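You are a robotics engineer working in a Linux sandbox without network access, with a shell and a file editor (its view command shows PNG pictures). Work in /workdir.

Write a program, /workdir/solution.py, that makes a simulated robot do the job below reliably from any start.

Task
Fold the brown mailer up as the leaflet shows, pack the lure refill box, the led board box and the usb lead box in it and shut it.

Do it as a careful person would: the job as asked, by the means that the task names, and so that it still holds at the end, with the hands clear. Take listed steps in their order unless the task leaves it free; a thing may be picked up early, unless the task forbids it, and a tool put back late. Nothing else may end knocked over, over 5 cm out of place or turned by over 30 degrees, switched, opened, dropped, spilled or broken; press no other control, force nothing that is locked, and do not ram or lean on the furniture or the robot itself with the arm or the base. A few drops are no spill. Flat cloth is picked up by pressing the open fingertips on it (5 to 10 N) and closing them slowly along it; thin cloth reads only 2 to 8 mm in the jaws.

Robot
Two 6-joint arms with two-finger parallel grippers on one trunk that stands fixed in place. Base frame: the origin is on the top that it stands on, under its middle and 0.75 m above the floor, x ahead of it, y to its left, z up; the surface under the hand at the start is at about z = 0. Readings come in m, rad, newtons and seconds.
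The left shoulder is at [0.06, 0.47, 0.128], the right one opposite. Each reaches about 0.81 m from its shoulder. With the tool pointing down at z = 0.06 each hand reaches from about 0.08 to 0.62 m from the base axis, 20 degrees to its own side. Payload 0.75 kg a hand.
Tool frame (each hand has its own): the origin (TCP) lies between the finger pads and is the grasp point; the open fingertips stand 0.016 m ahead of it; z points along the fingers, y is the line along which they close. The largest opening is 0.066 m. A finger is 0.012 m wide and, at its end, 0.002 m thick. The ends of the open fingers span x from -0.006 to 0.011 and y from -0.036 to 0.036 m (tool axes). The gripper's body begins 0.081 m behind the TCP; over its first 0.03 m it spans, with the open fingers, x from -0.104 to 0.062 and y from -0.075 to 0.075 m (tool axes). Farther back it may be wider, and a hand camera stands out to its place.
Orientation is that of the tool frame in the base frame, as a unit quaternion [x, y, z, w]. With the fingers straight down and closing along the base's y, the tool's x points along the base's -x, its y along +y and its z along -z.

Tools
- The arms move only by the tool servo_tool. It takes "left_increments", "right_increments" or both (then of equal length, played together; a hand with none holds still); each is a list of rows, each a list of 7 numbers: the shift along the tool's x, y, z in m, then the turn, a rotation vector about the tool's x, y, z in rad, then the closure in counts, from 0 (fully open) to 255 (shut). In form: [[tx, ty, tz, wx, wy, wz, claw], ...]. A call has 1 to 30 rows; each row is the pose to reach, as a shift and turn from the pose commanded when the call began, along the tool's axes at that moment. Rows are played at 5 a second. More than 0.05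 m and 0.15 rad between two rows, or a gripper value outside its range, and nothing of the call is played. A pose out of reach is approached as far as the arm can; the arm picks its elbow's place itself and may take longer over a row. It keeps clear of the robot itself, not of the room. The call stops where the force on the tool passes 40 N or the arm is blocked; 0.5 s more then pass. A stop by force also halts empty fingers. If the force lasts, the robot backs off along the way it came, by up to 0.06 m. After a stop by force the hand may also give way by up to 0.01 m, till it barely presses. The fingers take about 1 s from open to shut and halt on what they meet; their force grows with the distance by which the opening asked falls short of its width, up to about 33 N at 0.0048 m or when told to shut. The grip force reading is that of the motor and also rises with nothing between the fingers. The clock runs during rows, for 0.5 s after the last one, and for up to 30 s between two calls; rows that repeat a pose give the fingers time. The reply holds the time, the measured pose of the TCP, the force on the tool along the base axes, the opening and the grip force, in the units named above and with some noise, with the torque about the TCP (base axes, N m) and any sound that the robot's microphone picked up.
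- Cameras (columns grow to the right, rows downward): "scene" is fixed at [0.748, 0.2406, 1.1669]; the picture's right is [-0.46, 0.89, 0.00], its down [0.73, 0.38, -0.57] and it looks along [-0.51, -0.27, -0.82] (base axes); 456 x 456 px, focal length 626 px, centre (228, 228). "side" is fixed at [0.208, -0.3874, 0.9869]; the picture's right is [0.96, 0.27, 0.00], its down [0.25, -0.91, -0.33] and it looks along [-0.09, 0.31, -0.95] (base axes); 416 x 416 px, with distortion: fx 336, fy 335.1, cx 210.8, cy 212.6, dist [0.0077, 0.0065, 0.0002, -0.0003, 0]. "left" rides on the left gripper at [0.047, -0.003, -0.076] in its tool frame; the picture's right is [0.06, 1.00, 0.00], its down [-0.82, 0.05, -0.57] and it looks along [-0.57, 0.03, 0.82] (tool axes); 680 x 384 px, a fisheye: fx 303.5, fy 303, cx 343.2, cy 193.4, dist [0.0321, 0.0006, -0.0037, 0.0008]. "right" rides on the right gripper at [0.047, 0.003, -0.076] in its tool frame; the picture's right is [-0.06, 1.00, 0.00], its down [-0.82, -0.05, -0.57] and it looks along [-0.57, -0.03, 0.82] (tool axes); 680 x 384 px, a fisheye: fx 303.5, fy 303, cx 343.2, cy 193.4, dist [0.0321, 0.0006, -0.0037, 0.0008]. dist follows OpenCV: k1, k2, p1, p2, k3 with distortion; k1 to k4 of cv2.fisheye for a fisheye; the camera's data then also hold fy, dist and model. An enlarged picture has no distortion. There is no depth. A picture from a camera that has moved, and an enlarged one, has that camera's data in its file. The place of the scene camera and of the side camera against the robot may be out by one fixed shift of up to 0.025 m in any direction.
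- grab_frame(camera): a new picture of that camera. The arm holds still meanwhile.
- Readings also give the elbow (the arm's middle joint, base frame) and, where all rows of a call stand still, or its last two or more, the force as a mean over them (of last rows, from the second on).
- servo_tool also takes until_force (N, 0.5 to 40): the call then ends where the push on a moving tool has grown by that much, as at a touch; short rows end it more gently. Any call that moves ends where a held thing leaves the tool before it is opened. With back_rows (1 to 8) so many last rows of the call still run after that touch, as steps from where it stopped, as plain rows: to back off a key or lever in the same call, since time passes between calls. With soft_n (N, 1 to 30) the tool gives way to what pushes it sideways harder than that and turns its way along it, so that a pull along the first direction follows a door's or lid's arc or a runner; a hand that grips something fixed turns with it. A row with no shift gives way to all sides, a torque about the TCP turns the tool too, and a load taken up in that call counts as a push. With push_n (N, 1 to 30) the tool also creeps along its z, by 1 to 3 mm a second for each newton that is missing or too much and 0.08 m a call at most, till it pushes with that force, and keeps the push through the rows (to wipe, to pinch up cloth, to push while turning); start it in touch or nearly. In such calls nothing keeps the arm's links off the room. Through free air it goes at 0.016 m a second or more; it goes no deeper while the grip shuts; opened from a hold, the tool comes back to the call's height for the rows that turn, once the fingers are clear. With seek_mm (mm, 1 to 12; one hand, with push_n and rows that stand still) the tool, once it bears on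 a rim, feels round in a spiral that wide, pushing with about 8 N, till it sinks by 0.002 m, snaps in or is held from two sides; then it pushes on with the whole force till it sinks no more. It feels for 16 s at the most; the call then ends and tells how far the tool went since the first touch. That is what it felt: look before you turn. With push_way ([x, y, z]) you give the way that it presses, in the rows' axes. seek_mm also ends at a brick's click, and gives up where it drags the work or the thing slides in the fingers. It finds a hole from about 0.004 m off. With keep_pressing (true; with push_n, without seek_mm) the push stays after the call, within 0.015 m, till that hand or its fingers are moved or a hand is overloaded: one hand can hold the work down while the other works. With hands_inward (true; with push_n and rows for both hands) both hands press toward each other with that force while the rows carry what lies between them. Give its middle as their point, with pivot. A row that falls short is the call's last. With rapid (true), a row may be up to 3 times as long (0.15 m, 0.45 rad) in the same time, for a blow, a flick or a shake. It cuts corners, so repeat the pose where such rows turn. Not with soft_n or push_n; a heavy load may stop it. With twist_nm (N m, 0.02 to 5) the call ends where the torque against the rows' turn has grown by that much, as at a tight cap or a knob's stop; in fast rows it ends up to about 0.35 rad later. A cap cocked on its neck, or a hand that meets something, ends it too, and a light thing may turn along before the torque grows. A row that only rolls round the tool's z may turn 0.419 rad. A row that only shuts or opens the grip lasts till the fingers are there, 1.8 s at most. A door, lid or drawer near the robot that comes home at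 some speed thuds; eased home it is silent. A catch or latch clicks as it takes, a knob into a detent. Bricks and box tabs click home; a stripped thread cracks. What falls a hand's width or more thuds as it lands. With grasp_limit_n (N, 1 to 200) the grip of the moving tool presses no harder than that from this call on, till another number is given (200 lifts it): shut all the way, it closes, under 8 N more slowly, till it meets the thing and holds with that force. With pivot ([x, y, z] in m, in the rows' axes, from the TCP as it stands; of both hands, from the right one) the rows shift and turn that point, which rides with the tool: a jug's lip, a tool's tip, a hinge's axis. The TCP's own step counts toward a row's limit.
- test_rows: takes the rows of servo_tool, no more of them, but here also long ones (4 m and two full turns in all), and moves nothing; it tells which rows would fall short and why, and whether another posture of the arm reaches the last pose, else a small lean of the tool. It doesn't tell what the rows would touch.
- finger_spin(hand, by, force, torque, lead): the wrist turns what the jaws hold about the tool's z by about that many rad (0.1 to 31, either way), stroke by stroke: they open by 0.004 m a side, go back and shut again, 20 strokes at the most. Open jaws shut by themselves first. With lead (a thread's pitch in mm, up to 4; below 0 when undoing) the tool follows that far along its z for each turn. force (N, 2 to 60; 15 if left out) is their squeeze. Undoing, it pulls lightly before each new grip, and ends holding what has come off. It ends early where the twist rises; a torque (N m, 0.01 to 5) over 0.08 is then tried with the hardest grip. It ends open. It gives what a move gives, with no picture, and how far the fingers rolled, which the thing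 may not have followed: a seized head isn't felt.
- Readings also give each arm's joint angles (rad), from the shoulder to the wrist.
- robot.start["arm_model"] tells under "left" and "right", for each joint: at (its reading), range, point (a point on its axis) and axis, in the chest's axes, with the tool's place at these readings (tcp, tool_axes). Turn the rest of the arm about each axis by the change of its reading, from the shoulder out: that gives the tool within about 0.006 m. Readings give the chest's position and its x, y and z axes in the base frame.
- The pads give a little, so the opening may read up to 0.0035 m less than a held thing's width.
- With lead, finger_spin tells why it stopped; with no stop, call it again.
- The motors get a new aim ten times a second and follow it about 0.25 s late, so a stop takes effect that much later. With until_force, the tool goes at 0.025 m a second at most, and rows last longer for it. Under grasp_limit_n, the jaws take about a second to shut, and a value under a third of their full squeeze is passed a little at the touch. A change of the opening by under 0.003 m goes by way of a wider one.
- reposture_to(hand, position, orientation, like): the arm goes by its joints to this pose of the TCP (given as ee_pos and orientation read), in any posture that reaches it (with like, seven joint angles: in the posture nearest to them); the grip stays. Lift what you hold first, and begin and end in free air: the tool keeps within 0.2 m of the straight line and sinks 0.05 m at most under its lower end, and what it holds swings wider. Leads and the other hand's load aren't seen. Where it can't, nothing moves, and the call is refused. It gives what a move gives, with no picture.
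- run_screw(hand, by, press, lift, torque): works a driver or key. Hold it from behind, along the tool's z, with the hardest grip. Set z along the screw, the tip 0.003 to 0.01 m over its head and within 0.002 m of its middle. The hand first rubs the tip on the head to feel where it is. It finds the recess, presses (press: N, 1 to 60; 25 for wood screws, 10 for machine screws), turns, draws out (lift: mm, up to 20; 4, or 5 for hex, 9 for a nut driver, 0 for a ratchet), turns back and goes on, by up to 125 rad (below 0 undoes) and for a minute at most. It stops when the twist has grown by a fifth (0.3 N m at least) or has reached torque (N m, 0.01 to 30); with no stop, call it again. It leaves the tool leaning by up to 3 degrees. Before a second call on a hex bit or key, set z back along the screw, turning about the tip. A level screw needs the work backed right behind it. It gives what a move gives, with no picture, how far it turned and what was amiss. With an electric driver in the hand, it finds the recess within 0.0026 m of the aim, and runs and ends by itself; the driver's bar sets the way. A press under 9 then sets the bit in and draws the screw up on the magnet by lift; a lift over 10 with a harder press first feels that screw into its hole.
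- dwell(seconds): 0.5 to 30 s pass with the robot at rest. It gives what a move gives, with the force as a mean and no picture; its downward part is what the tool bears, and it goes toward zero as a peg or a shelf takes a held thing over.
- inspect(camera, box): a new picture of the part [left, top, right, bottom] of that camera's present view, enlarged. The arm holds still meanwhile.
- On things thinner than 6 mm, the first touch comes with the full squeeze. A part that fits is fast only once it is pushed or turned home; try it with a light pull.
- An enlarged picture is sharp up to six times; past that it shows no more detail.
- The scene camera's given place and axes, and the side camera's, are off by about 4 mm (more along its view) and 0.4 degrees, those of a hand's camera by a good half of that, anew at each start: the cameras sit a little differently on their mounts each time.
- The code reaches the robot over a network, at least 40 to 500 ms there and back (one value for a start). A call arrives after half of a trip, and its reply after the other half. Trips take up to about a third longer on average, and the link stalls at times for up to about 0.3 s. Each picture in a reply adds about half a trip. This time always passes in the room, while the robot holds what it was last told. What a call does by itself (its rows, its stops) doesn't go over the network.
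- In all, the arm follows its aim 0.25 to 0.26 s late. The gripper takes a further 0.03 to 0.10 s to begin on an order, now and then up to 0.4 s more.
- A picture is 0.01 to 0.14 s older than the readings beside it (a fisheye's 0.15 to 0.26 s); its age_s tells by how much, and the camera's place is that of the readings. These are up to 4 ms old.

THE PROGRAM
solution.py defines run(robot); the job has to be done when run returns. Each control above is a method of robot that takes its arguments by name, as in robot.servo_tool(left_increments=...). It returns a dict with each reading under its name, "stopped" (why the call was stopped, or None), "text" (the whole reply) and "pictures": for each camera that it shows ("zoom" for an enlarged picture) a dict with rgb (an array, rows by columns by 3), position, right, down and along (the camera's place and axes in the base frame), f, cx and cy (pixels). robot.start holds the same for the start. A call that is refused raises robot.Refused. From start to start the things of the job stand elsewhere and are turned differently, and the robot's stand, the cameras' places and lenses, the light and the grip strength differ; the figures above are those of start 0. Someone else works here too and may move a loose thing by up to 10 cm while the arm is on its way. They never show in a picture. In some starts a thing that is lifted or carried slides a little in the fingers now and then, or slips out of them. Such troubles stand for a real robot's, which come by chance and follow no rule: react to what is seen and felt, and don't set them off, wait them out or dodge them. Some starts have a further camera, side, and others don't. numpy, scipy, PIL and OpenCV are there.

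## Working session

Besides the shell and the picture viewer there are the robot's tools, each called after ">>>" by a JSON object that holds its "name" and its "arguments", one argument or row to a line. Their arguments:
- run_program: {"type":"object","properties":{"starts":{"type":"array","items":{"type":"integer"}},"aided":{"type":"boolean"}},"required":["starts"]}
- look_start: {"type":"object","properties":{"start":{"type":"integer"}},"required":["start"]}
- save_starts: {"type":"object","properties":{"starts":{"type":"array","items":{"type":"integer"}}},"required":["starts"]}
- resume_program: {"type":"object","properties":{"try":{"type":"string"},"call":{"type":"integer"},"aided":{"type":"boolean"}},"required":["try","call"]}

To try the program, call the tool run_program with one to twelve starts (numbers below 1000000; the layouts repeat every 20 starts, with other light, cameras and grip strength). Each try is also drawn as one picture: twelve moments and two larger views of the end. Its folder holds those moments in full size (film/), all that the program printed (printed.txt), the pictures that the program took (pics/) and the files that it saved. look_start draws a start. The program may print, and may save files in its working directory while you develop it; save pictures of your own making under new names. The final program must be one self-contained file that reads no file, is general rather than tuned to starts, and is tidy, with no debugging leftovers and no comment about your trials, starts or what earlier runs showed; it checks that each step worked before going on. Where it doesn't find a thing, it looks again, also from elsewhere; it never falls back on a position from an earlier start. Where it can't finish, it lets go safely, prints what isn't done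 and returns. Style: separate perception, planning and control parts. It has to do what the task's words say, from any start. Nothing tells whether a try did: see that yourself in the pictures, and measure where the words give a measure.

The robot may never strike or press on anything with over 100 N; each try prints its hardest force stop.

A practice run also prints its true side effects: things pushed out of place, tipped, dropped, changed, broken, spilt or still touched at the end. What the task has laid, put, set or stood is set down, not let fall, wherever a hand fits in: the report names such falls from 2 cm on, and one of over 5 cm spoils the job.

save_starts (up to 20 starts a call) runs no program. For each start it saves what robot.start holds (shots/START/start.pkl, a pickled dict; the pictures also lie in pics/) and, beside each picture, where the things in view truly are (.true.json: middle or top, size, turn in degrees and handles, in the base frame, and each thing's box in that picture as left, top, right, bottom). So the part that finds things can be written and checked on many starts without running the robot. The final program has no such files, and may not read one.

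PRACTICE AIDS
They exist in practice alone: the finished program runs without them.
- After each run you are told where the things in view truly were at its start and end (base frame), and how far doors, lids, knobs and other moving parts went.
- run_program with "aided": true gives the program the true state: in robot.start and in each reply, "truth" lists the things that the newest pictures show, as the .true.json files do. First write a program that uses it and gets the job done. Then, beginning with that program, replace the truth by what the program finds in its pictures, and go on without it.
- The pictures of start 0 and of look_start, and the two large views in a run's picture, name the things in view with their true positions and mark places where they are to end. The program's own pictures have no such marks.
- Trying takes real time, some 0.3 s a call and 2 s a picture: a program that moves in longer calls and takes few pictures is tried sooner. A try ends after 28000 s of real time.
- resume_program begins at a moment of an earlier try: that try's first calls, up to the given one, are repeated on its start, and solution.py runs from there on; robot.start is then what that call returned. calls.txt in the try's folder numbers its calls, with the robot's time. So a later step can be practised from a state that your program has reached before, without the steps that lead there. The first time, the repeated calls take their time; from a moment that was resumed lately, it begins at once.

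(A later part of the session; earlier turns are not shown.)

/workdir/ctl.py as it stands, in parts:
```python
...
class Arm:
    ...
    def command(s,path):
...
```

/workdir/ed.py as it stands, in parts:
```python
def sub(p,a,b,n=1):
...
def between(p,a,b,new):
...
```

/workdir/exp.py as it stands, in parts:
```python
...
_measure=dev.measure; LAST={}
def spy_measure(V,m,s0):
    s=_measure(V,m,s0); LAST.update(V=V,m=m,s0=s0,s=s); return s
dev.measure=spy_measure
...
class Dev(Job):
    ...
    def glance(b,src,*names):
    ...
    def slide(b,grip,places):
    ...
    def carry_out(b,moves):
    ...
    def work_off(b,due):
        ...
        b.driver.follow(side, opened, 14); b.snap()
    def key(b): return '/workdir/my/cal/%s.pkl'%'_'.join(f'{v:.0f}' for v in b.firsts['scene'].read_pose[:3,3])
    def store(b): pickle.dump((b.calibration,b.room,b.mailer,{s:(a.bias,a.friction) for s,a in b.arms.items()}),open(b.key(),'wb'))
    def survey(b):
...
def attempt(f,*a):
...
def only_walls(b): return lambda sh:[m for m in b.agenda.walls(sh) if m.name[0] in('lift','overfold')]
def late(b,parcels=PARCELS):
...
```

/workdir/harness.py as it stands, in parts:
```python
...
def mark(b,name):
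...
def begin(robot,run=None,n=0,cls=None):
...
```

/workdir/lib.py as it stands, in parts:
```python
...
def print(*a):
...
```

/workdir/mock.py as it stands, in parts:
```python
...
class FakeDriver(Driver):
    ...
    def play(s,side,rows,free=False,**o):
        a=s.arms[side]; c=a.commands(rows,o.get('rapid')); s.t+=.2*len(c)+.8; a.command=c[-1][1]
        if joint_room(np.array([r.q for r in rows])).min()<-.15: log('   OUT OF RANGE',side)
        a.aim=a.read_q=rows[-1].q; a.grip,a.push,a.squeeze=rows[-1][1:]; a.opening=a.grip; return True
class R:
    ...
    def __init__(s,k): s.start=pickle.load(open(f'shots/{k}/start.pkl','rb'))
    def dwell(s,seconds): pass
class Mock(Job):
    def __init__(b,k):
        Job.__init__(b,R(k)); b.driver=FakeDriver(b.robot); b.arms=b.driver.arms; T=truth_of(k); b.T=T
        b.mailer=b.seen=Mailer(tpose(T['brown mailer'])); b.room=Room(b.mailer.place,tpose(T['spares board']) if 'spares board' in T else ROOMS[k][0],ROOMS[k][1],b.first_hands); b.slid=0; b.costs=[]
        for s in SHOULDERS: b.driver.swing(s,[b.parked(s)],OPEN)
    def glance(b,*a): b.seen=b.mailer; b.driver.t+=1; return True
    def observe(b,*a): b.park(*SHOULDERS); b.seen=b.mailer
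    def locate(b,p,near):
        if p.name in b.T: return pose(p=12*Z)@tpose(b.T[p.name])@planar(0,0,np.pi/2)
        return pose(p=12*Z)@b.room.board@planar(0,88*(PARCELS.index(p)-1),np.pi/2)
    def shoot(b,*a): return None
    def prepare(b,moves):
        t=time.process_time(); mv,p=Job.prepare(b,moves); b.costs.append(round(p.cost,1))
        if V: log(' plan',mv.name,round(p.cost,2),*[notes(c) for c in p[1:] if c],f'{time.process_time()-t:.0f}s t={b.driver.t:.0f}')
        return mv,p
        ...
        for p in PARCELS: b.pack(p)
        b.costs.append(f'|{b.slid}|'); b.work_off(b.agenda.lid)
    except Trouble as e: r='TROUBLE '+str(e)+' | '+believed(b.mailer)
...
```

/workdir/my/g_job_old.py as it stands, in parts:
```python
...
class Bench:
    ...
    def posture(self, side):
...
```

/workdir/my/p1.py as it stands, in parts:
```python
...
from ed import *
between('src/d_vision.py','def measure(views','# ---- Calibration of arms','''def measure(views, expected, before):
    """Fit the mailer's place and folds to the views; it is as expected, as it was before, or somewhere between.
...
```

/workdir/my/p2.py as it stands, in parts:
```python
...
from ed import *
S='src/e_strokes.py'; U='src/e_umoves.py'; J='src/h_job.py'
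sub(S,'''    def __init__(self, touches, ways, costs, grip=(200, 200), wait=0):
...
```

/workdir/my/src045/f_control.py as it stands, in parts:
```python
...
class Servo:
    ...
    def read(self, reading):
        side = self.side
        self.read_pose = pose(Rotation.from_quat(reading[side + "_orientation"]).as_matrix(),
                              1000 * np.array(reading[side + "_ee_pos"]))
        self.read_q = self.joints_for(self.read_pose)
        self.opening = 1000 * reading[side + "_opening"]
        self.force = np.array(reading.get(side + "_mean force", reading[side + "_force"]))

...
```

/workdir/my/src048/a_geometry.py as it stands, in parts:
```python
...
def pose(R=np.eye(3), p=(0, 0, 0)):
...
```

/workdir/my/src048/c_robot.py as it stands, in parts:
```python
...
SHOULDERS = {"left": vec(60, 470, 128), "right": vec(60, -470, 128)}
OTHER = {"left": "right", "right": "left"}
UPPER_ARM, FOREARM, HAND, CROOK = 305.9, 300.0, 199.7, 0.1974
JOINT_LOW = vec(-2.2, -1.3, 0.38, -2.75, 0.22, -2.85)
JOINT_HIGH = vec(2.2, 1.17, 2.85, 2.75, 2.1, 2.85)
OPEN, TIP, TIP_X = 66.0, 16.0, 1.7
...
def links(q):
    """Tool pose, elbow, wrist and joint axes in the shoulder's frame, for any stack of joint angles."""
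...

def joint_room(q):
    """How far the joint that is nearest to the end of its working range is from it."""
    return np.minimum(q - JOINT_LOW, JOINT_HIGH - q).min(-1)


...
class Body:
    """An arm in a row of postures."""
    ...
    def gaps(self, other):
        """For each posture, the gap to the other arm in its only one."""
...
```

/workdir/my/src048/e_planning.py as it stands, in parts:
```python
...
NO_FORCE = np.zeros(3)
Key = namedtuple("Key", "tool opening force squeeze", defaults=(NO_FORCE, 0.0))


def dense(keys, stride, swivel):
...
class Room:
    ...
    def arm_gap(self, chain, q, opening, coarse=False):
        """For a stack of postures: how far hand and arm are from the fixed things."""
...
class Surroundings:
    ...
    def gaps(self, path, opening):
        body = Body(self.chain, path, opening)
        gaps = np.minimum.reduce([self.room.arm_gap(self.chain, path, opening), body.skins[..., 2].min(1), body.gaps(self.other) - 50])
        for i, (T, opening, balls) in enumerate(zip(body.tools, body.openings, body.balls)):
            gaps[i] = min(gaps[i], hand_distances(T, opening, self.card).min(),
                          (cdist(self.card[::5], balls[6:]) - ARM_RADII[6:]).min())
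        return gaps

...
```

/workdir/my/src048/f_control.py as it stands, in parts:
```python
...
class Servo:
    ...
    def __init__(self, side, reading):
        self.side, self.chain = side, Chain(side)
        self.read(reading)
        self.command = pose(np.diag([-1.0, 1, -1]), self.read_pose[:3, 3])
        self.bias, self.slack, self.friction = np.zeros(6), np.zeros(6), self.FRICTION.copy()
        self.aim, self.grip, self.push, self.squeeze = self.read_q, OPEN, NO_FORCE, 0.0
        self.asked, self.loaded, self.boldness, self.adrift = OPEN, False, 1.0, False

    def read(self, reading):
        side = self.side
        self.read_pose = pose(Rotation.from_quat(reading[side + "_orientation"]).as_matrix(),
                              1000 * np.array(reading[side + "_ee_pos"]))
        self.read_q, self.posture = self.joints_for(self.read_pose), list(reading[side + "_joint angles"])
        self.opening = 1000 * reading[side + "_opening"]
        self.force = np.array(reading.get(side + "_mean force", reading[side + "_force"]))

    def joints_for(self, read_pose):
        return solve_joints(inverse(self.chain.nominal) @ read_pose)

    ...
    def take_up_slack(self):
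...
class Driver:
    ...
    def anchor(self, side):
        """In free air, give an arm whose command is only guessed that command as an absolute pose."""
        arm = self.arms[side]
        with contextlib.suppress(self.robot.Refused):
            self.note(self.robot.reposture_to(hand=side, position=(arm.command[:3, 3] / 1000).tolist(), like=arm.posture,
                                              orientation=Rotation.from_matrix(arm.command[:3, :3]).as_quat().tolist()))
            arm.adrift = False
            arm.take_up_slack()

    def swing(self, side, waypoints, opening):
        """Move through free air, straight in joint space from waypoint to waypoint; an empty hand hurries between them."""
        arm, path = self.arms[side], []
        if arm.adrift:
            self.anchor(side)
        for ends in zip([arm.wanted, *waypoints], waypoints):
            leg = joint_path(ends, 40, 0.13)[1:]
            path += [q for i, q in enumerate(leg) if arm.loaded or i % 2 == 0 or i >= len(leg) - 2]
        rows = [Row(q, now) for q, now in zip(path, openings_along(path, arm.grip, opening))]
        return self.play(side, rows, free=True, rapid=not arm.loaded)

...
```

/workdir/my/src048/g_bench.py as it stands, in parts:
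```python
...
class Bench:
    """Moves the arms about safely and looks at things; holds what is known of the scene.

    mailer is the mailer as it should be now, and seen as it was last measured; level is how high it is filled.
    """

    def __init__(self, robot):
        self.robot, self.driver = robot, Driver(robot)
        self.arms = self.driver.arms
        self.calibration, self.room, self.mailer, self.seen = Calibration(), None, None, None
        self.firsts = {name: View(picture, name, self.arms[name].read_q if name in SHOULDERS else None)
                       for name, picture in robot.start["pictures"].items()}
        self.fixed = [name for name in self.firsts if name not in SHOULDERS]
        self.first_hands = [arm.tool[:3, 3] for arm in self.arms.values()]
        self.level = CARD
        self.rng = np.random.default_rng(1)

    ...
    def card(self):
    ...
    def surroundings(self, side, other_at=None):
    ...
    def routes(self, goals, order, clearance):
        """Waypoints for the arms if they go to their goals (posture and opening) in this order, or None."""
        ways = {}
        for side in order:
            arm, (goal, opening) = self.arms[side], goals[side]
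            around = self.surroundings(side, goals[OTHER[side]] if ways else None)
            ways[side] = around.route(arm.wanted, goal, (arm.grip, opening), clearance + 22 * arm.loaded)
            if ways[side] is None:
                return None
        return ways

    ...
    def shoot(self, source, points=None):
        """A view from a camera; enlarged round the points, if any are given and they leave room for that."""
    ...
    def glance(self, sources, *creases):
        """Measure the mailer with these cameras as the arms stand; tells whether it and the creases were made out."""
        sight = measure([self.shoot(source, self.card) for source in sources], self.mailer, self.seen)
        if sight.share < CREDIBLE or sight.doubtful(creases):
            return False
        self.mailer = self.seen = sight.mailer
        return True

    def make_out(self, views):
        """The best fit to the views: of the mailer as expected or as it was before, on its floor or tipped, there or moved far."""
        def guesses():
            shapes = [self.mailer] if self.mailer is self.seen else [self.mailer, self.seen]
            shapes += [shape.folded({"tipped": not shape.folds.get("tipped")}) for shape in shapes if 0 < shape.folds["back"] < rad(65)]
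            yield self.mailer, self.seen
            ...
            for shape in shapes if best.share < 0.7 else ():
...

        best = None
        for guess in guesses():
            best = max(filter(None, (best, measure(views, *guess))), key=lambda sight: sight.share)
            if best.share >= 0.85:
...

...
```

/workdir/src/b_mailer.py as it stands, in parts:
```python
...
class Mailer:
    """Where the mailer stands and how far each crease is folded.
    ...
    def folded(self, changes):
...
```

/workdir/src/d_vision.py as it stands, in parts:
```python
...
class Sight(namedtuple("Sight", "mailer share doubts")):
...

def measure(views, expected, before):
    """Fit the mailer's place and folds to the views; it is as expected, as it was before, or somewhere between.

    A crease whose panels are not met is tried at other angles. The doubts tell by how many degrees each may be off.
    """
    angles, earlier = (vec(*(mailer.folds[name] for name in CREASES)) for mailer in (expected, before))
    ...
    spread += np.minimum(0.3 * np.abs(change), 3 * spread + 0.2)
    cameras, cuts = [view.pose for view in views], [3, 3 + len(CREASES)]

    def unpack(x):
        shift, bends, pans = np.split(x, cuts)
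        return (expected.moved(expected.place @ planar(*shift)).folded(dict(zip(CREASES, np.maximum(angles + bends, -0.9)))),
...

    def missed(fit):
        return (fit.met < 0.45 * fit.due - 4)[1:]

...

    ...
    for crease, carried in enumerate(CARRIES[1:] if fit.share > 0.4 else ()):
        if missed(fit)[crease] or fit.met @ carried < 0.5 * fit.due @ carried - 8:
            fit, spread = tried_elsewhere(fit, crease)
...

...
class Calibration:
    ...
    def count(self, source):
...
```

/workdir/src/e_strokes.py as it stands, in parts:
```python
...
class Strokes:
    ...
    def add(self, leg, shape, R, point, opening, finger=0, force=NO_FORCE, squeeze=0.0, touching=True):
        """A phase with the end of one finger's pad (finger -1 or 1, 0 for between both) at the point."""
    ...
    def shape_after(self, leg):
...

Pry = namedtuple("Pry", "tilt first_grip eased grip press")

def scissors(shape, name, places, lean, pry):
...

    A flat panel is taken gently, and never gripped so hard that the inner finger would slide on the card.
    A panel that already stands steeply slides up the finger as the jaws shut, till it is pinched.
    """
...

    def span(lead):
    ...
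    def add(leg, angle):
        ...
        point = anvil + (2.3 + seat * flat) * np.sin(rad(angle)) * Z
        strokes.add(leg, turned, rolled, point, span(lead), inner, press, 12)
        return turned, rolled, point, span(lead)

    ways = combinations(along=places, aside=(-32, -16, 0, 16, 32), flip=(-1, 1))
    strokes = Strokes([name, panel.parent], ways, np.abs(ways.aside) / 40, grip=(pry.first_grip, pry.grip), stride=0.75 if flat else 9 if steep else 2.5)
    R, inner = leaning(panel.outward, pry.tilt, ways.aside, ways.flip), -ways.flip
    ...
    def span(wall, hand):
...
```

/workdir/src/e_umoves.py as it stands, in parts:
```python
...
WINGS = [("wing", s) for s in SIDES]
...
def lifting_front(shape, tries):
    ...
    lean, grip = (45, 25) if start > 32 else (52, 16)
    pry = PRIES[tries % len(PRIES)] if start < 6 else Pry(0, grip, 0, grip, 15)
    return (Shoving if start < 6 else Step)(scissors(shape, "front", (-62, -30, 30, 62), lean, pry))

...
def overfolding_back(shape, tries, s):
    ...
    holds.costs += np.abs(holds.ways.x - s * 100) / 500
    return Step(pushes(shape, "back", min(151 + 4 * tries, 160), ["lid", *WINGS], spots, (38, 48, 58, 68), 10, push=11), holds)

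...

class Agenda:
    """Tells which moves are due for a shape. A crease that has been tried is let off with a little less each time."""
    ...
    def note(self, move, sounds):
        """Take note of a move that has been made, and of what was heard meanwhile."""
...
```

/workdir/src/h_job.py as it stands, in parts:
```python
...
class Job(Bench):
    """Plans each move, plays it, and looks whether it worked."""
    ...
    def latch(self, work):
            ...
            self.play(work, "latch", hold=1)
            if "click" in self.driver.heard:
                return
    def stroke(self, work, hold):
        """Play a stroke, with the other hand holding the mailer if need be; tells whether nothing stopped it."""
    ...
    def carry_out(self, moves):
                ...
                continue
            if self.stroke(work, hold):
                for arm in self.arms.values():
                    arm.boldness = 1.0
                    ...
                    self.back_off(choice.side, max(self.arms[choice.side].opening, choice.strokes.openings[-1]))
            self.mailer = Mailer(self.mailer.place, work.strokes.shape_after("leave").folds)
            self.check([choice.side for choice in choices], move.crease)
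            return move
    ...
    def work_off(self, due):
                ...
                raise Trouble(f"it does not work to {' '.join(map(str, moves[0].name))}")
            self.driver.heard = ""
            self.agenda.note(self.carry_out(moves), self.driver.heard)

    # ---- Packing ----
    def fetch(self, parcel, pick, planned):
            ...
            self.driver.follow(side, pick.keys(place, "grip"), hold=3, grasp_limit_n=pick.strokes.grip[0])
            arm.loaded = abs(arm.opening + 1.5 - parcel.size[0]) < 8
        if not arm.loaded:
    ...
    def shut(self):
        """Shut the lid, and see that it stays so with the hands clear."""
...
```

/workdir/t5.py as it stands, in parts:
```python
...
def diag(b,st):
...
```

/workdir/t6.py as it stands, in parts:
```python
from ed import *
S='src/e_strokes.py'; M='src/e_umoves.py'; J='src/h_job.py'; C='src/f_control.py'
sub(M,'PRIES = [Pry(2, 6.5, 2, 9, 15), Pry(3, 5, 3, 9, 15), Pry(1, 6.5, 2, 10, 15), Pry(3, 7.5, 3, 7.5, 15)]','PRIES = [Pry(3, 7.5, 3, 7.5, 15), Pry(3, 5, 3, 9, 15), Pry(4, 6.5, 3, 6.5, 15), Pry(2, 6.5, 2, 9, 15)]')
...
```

```bash
cd /workdir; cat > my/p3.py <<'EOF'
import sys; sys.path.insert(0,'/workdir')
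from ed import *
S='src/e_strokes.py'; U='src/e_umoves.py'; J='src/h_job.py'; C='src/f_control.py'; P='src/e_planning.py'; B='src/g_bench.py'; V='src/d_vision.py'
sub(J,'arm.loaded = abs(arm.opening + 1.5 - parcel.size[0]) < 8','arm.loaded = bool(abs(arm.opening + 1.5 - parcel.size[0]) < 8)')
# flat lift
sub(S,'"tilt first_grip eased grip press")','"tilt first_grip eased grip press drag")')
sub(S,'''    A flat panel is taken gently, and never gripped so hard that the inner finger would slide on the card.
''','''    A flat panel is taken gently. The hand then bears down and drags inward, so that the inner finger doesn't slide.
''')
sub(S,'''        strokes.add(leg, turned, rolled, point, span(lead), inner, press, 12)''','''        bearing = flat * np.interp(angle, (0, 2, 30, 52), (0, 1, 1, 0))
        force = (1 + 0.25 * bearing) * press - pry.drag * np.sqrt(bearing) * panel.outward
        strokes.add(leg, turned, rolled, point, span(lead), inner, force, 12 + 4 * flat)''')
sub(S,'stride=0.75 if flat else 9 if steep else 2.5','stride=9 if steep else 1.5 if flat else 3')
between(U,'PRIES = ','\n','PRIES = [Pry(2, 7.5, 2, 13, 20, 7), Pry(2, 7.5, 2, 15, 20, 11), Pry(3, 7.5, 2, 12, 18, 4)]')
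sub(U,'Pry(0, grip, 0, grip, 15)','Pry(0, grip, 0, grip, 15, 2)')
sub(U,'min(151 + 4 * tries, 160), ["lid", *WINGS], spots, (38, 48, 58, 68), 10, push=11)','min(148 + 4 * tries, 160), ["lid", *WINGS], spots, (38, 48, 58, 68), 10, push=9)')
# latched sides
sub(V,'def measure(views, expected, before):','def measure(views, expected, before, firm=()):')
sub(V,'''    A crease whose panels are not met is tried at other angles. The doubts tell by how many degrees each may be off.
''','''    A crease whose panels are not met is tried at other angles, unless it is one of the firm ones.
    The doubts tell by how many degrees each may be off.
''')
sub(V,'''    cameras, cuts = [view.pose for view in views], [3, 3 + len(CREASES)]
''','''    cameras, cuts = [view.pose for view in views], [3, 3 + len(CREASES)]
    free = np.array([name not in firm for name in CREASES])
    spread[cuts[0]:cuts[1]][~free], change[cuts[0]:cuts[1]][~free] = 0.001, 0
''')
sub(V,'return (fit.met < 0.45 * fit.due - 4)[1:]','return (fit.met < 0.45 * fit.due - 4)[1:] & free')
sub(V,'if missed(fit)[crease] or fit.met @ carried < 0.5 * fit.due @ carried - 8:','if missed(fit)[crease] or free[crease] and fit.met @ carried < 0.5 * fit.due @ carried - 8:')
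sub(B,'self.card) for source in sources], self.mailer, self.seen)','self.card) for source in sources], self.mailer, self.seen, self.firm)')
sub(B,'measure(views, *guess))','measure(views, *guess, self.firm))')
sub(B,'        self.level = CARD\n','        self.level, self.firm = CARD, {}\n')
sub(B,'''level is how high it is filled.
''','''level is how high it is filled.
    firm holds the angles of the creases that latched tabs keep as they are.
''')
sub(J,'''            self.mailer = Mailer(self.mailer.place, work.strokes.shape_after("leave").folds)
''','''            self.agenda.note(move, self.driver.heard)
            self.firm = latched(self.agenda.clicked)
            self.mailer = Mailer(self.mailer.place, work.strokes.shape_after("leave").folds).folded(self.firm)
''')
sub(J,'''            if self.stroke(work, hold):
''','''            self.driver.heard = ""
            if self.stroke(work, hold):
''')
sub(J,'''            self.driver.heard = ""
            self.agenda.note(self.carry_out(moves), self.driver.heard)
''','''            self.carry_out(moves)
''')
sub(J,'''            if "click" in self.driver.heard:''','''            if self.driver.heard.count("click") >= 2:''')
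sub(U,'''class Agenda:''','''def latched(sides):
    """The angles of the creases that are fixed once the tabs of these sides are in their slots."""
    angles = {"front ear": 90, "back ear": 90, "outer": 90, "top": 80, "inner": 99.5}
    walls = dict.fromkeys(("front", "back") if len(sides) == 2 else (), rad(90))
    return {**walls, **{(part, s): rad(angle) for part, angle in angles.items() for s in sides}}


class Agenda:''')
# postures
sub(P,'''        gaps = np.minimum.reduce([self.room.arm_gap(self.chain, path, opening), body.skins[..., 2].min(1), body.gaps(self.other) - 50])
''','''        gaps = np.minimum.reduce([self.room.arm_gap(self.chain, path, opening), body.skins[..., 2].min(1),
                                  body.gaps(self.other) - 50, wrist_radius(path) - 70])
''')
sub('src/c_robot.py','''def joint_room(q):''','''def wrist_radius(q):
    """How far the wrist is in front of the waist's axis; on that axis the arm may swing round into another posture."""
    return UPPER_ARM * np.sin(q[..., 1] + CROOK) + FOREARM * np.sin(q[..., 1] + q[..., 2])


def joint_room(q):''')
sub(C,'''        self.read(reading)
        self.command = pose(np.diag([-1.0, 1, -1]), self.read_pose[:3, 3])
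''','''        self.asked, self.loaded, self.boldness, self.adrift = OPEN, False, 1.0, False
        self.read(reading)
        self.command = pose(np.diag([-1.0, 1, -1]), self.read_pose[:3, 3])
''')
sub(C,'''NO_FORCE, 0.0
        self.asked, self.loaded, self.boldness, self.adrift = OPEN, False, 1.0, False
''','''NO_FORCE, 0.0
''')
sub(C,'''        self.read_q, self.posture = self.joints_for(self.read_pose), list(reading[side + "_joint angles"])
''','''        self.read_q = self.joints_for(self.read_pose)
        self.adrift |= np.abs(self.posture(self.read_q) - reading[side + "_joint angles"]).max() > 1
''')
sub(C,'''    def joints_for(self, read_pose):''','''    def posture(self, q):
        """Joint angles as the robot counts them."""
        mirror = -np.sign(SHOULDERS[self.side][1])
        return np.insert(q * vec(mirror, 1, 1, mirror, 1, mirror), 2, 0)

    def joints_for(self, read_pose):''')
sub(C,'''        """In free air, give an arm whose command is only guessed that command as an absolute pose."""
        arm = self.arms[side]
        with contextlib.suppress(self.robot.Refused):
            self.note(self.robot.reposture_to(hand=side, position=(arm.command[:3, 3] / 1000).tolist(), like=arm.posture,
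                                              orientation=Rotation.from_matrix(arm.command[:3, :3]).as_quat().tolist()))
            arm.adrift = False
            arm.take_up_slack()
''','''        """In free air, give an arm whose command is only guessed that command as an absolute pose, in the usual posture."""
        arm = self.arms[side]
        q = np.clip(arm.joints_for(arm.command), JOINT_LOW - 0.08, JOINT_HIGH + 0.04)
        while wrist_radius(q) < 60:
            q[1] += 0.05
        T = arm.chain.nominal @ links(q)[0]
        with contextlib.suppress(self.robot.Refused):
            reply = self.robot.reposture_to(hand=side, position=(T[:3, 3] / 1000).tolist(), like=arm.posture(q).tolist(),
                                            orientation=Rotation.from_matrix(T[:3, :3]).as_quat().tolist())
            arm.command, arm.adrift = T, False
            self.note(reply)
            arm.aim = arm.read_q
            arm.take_up_slack()
''')
sub(C,'if arm.loaded or i % 2 == 0 or i >= len(leg) - 2]','if arm.loaded or i % 2 == 0 or i >= len(leg) - 2 or q[4] < 0.7]')
sub(B,'''            around = self.surroundings(side, goals[OTHER[side]] if ways else None)
''','''            around = self.surroundings(side, goals[OTHER[side]] if ways else None)
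            if len(order) > 1 and not ways and Body(arm.chain, goal[None], opening).gaps(around.other)[0] < 70:
                return None
''')
sub('exp.py','''def spy_measure(V,m,s0):
    s=_measure(V,m,s0); LAST.update(V=V,m=m,s0=s0,s=s); return s''','''def spy_measure(V,m,s0,firm=()):
    s=_measure(V,m,s0,firm); LAST.update(V=V,m=m,s0=s0,s=s); return s''')
sub('mock.py','''    def shoot(b,*a): return None
''','''    def shoot(b,*a):
        if not os.environ.get('S'): return None
        v=Job.shoot(b,*a); return v
''')
sub('mock.py','''    def glance(b,*a): b.seen=b.mailer;''','''    def glance(b,*a):
        if os.environ.get('S') and any(x.loaded for x in b.arms.values()): m=b.mailer; Job.glance(b,*a); b.mailer=m
        b.seen=b.mailer;''')
sub('mock.py','''    def dwell(s,seconds): pass
''','''    def dwell(s,seconds): pass
    def grab_frame(s,camera): return s.start
    def inspect(s,camera,box): return {'pictures':{'zoom':s.start['pictures'][camera]}}
''')
sub('mock.py','''a.opening=a.grip; return True''','''a.opening=a.grip; s.heard+='click click'; a.read_pose=a.command; return True''')
sub('mock.py','''b.work_off(b.agenda.lid)''','''b.shut()''')
EOF
python3 my/p3.py; (S=1 timeout 280 python3 mock.py 8 2>&1 | tail -8) & 
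cat > my/q.py <<'EOF'
import sys; sys.path.insert(0,'/workdir')
from exp import *
ims=[]
for run,st,side in (('049_start22',194,'right'),('049_start4',210,'left')):
    fs=sorted(glob.glob(f'runs/{run}/pics/*{side}*.png')); print(fs[-6:])
EOF
python3 my/q.py; ls runs/049_start22/pics | tail -42 | grep png | tr '\n' ' '; sed -n 195,210p runs/049_start22/calls.txt | tr '\n' ';'; wait
```

```text
['runs/049_start22/pics/208_right.png', 'runs/049_start22/pics/213_right.png', 'runs/049_start22/pics/215_right.png', 'runs/049_start22/pics/227_right.png', 'runs/049_start22/pics/235_right.png', 'runs/049_start22/pics/239_right.png']
['runs/049_start4/pics/000_left.png', 'runs/049_start4/pics/208_left.png', 'runs/049_start4/pics/221_left.png', 'runs/049_start4/pics/238_left.png', 'runs/049_start4/pics/249_left.png', 'runs/049_start4/pics/268_left.png']
213_right.png 214_left.png 215_right.png 216_left.png 217_zoom.png 218_zoom.png 227_right.png 228_left.png 229_zoom.png 230_zoom.png 231_zoom.png 234_scene.png 235_right.png 236_left.png 237_side.png 239_right.png 245_zoom.png 246_zoom.png 247_zoom.png 252_left.png 255_zoom.png 195 370.0 s inspect;196 370.1 s inspect;197 374.4 s servo_tool;198 377.6 s servo_tool;199 377.6 s grab_frame;200 377.8 s grab_frame;201 377.9 s grab_frame;202 378.1 s grab_frame;203 380.6 s servo_tool;204 380.6 s grab_frame;205 383.0 s servo_tool;206 384.6 s servo_tool;207 387.5 s servo_tool;208 389.7 s servo_tool;209 396.1 s servo_tool;210 396.2 s inspect;8 ok [326.   4.  61.] slides 7 sim 707 cpu 54 0.2 0.3 0.6 0.0 0.7 1.6 1.5 1.0 0.6 0.9 0.9 0.5 1.8 0.5 |3| 0.0 0.0 0.0 |5| 0.1 0.1 0.7 0.7
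```

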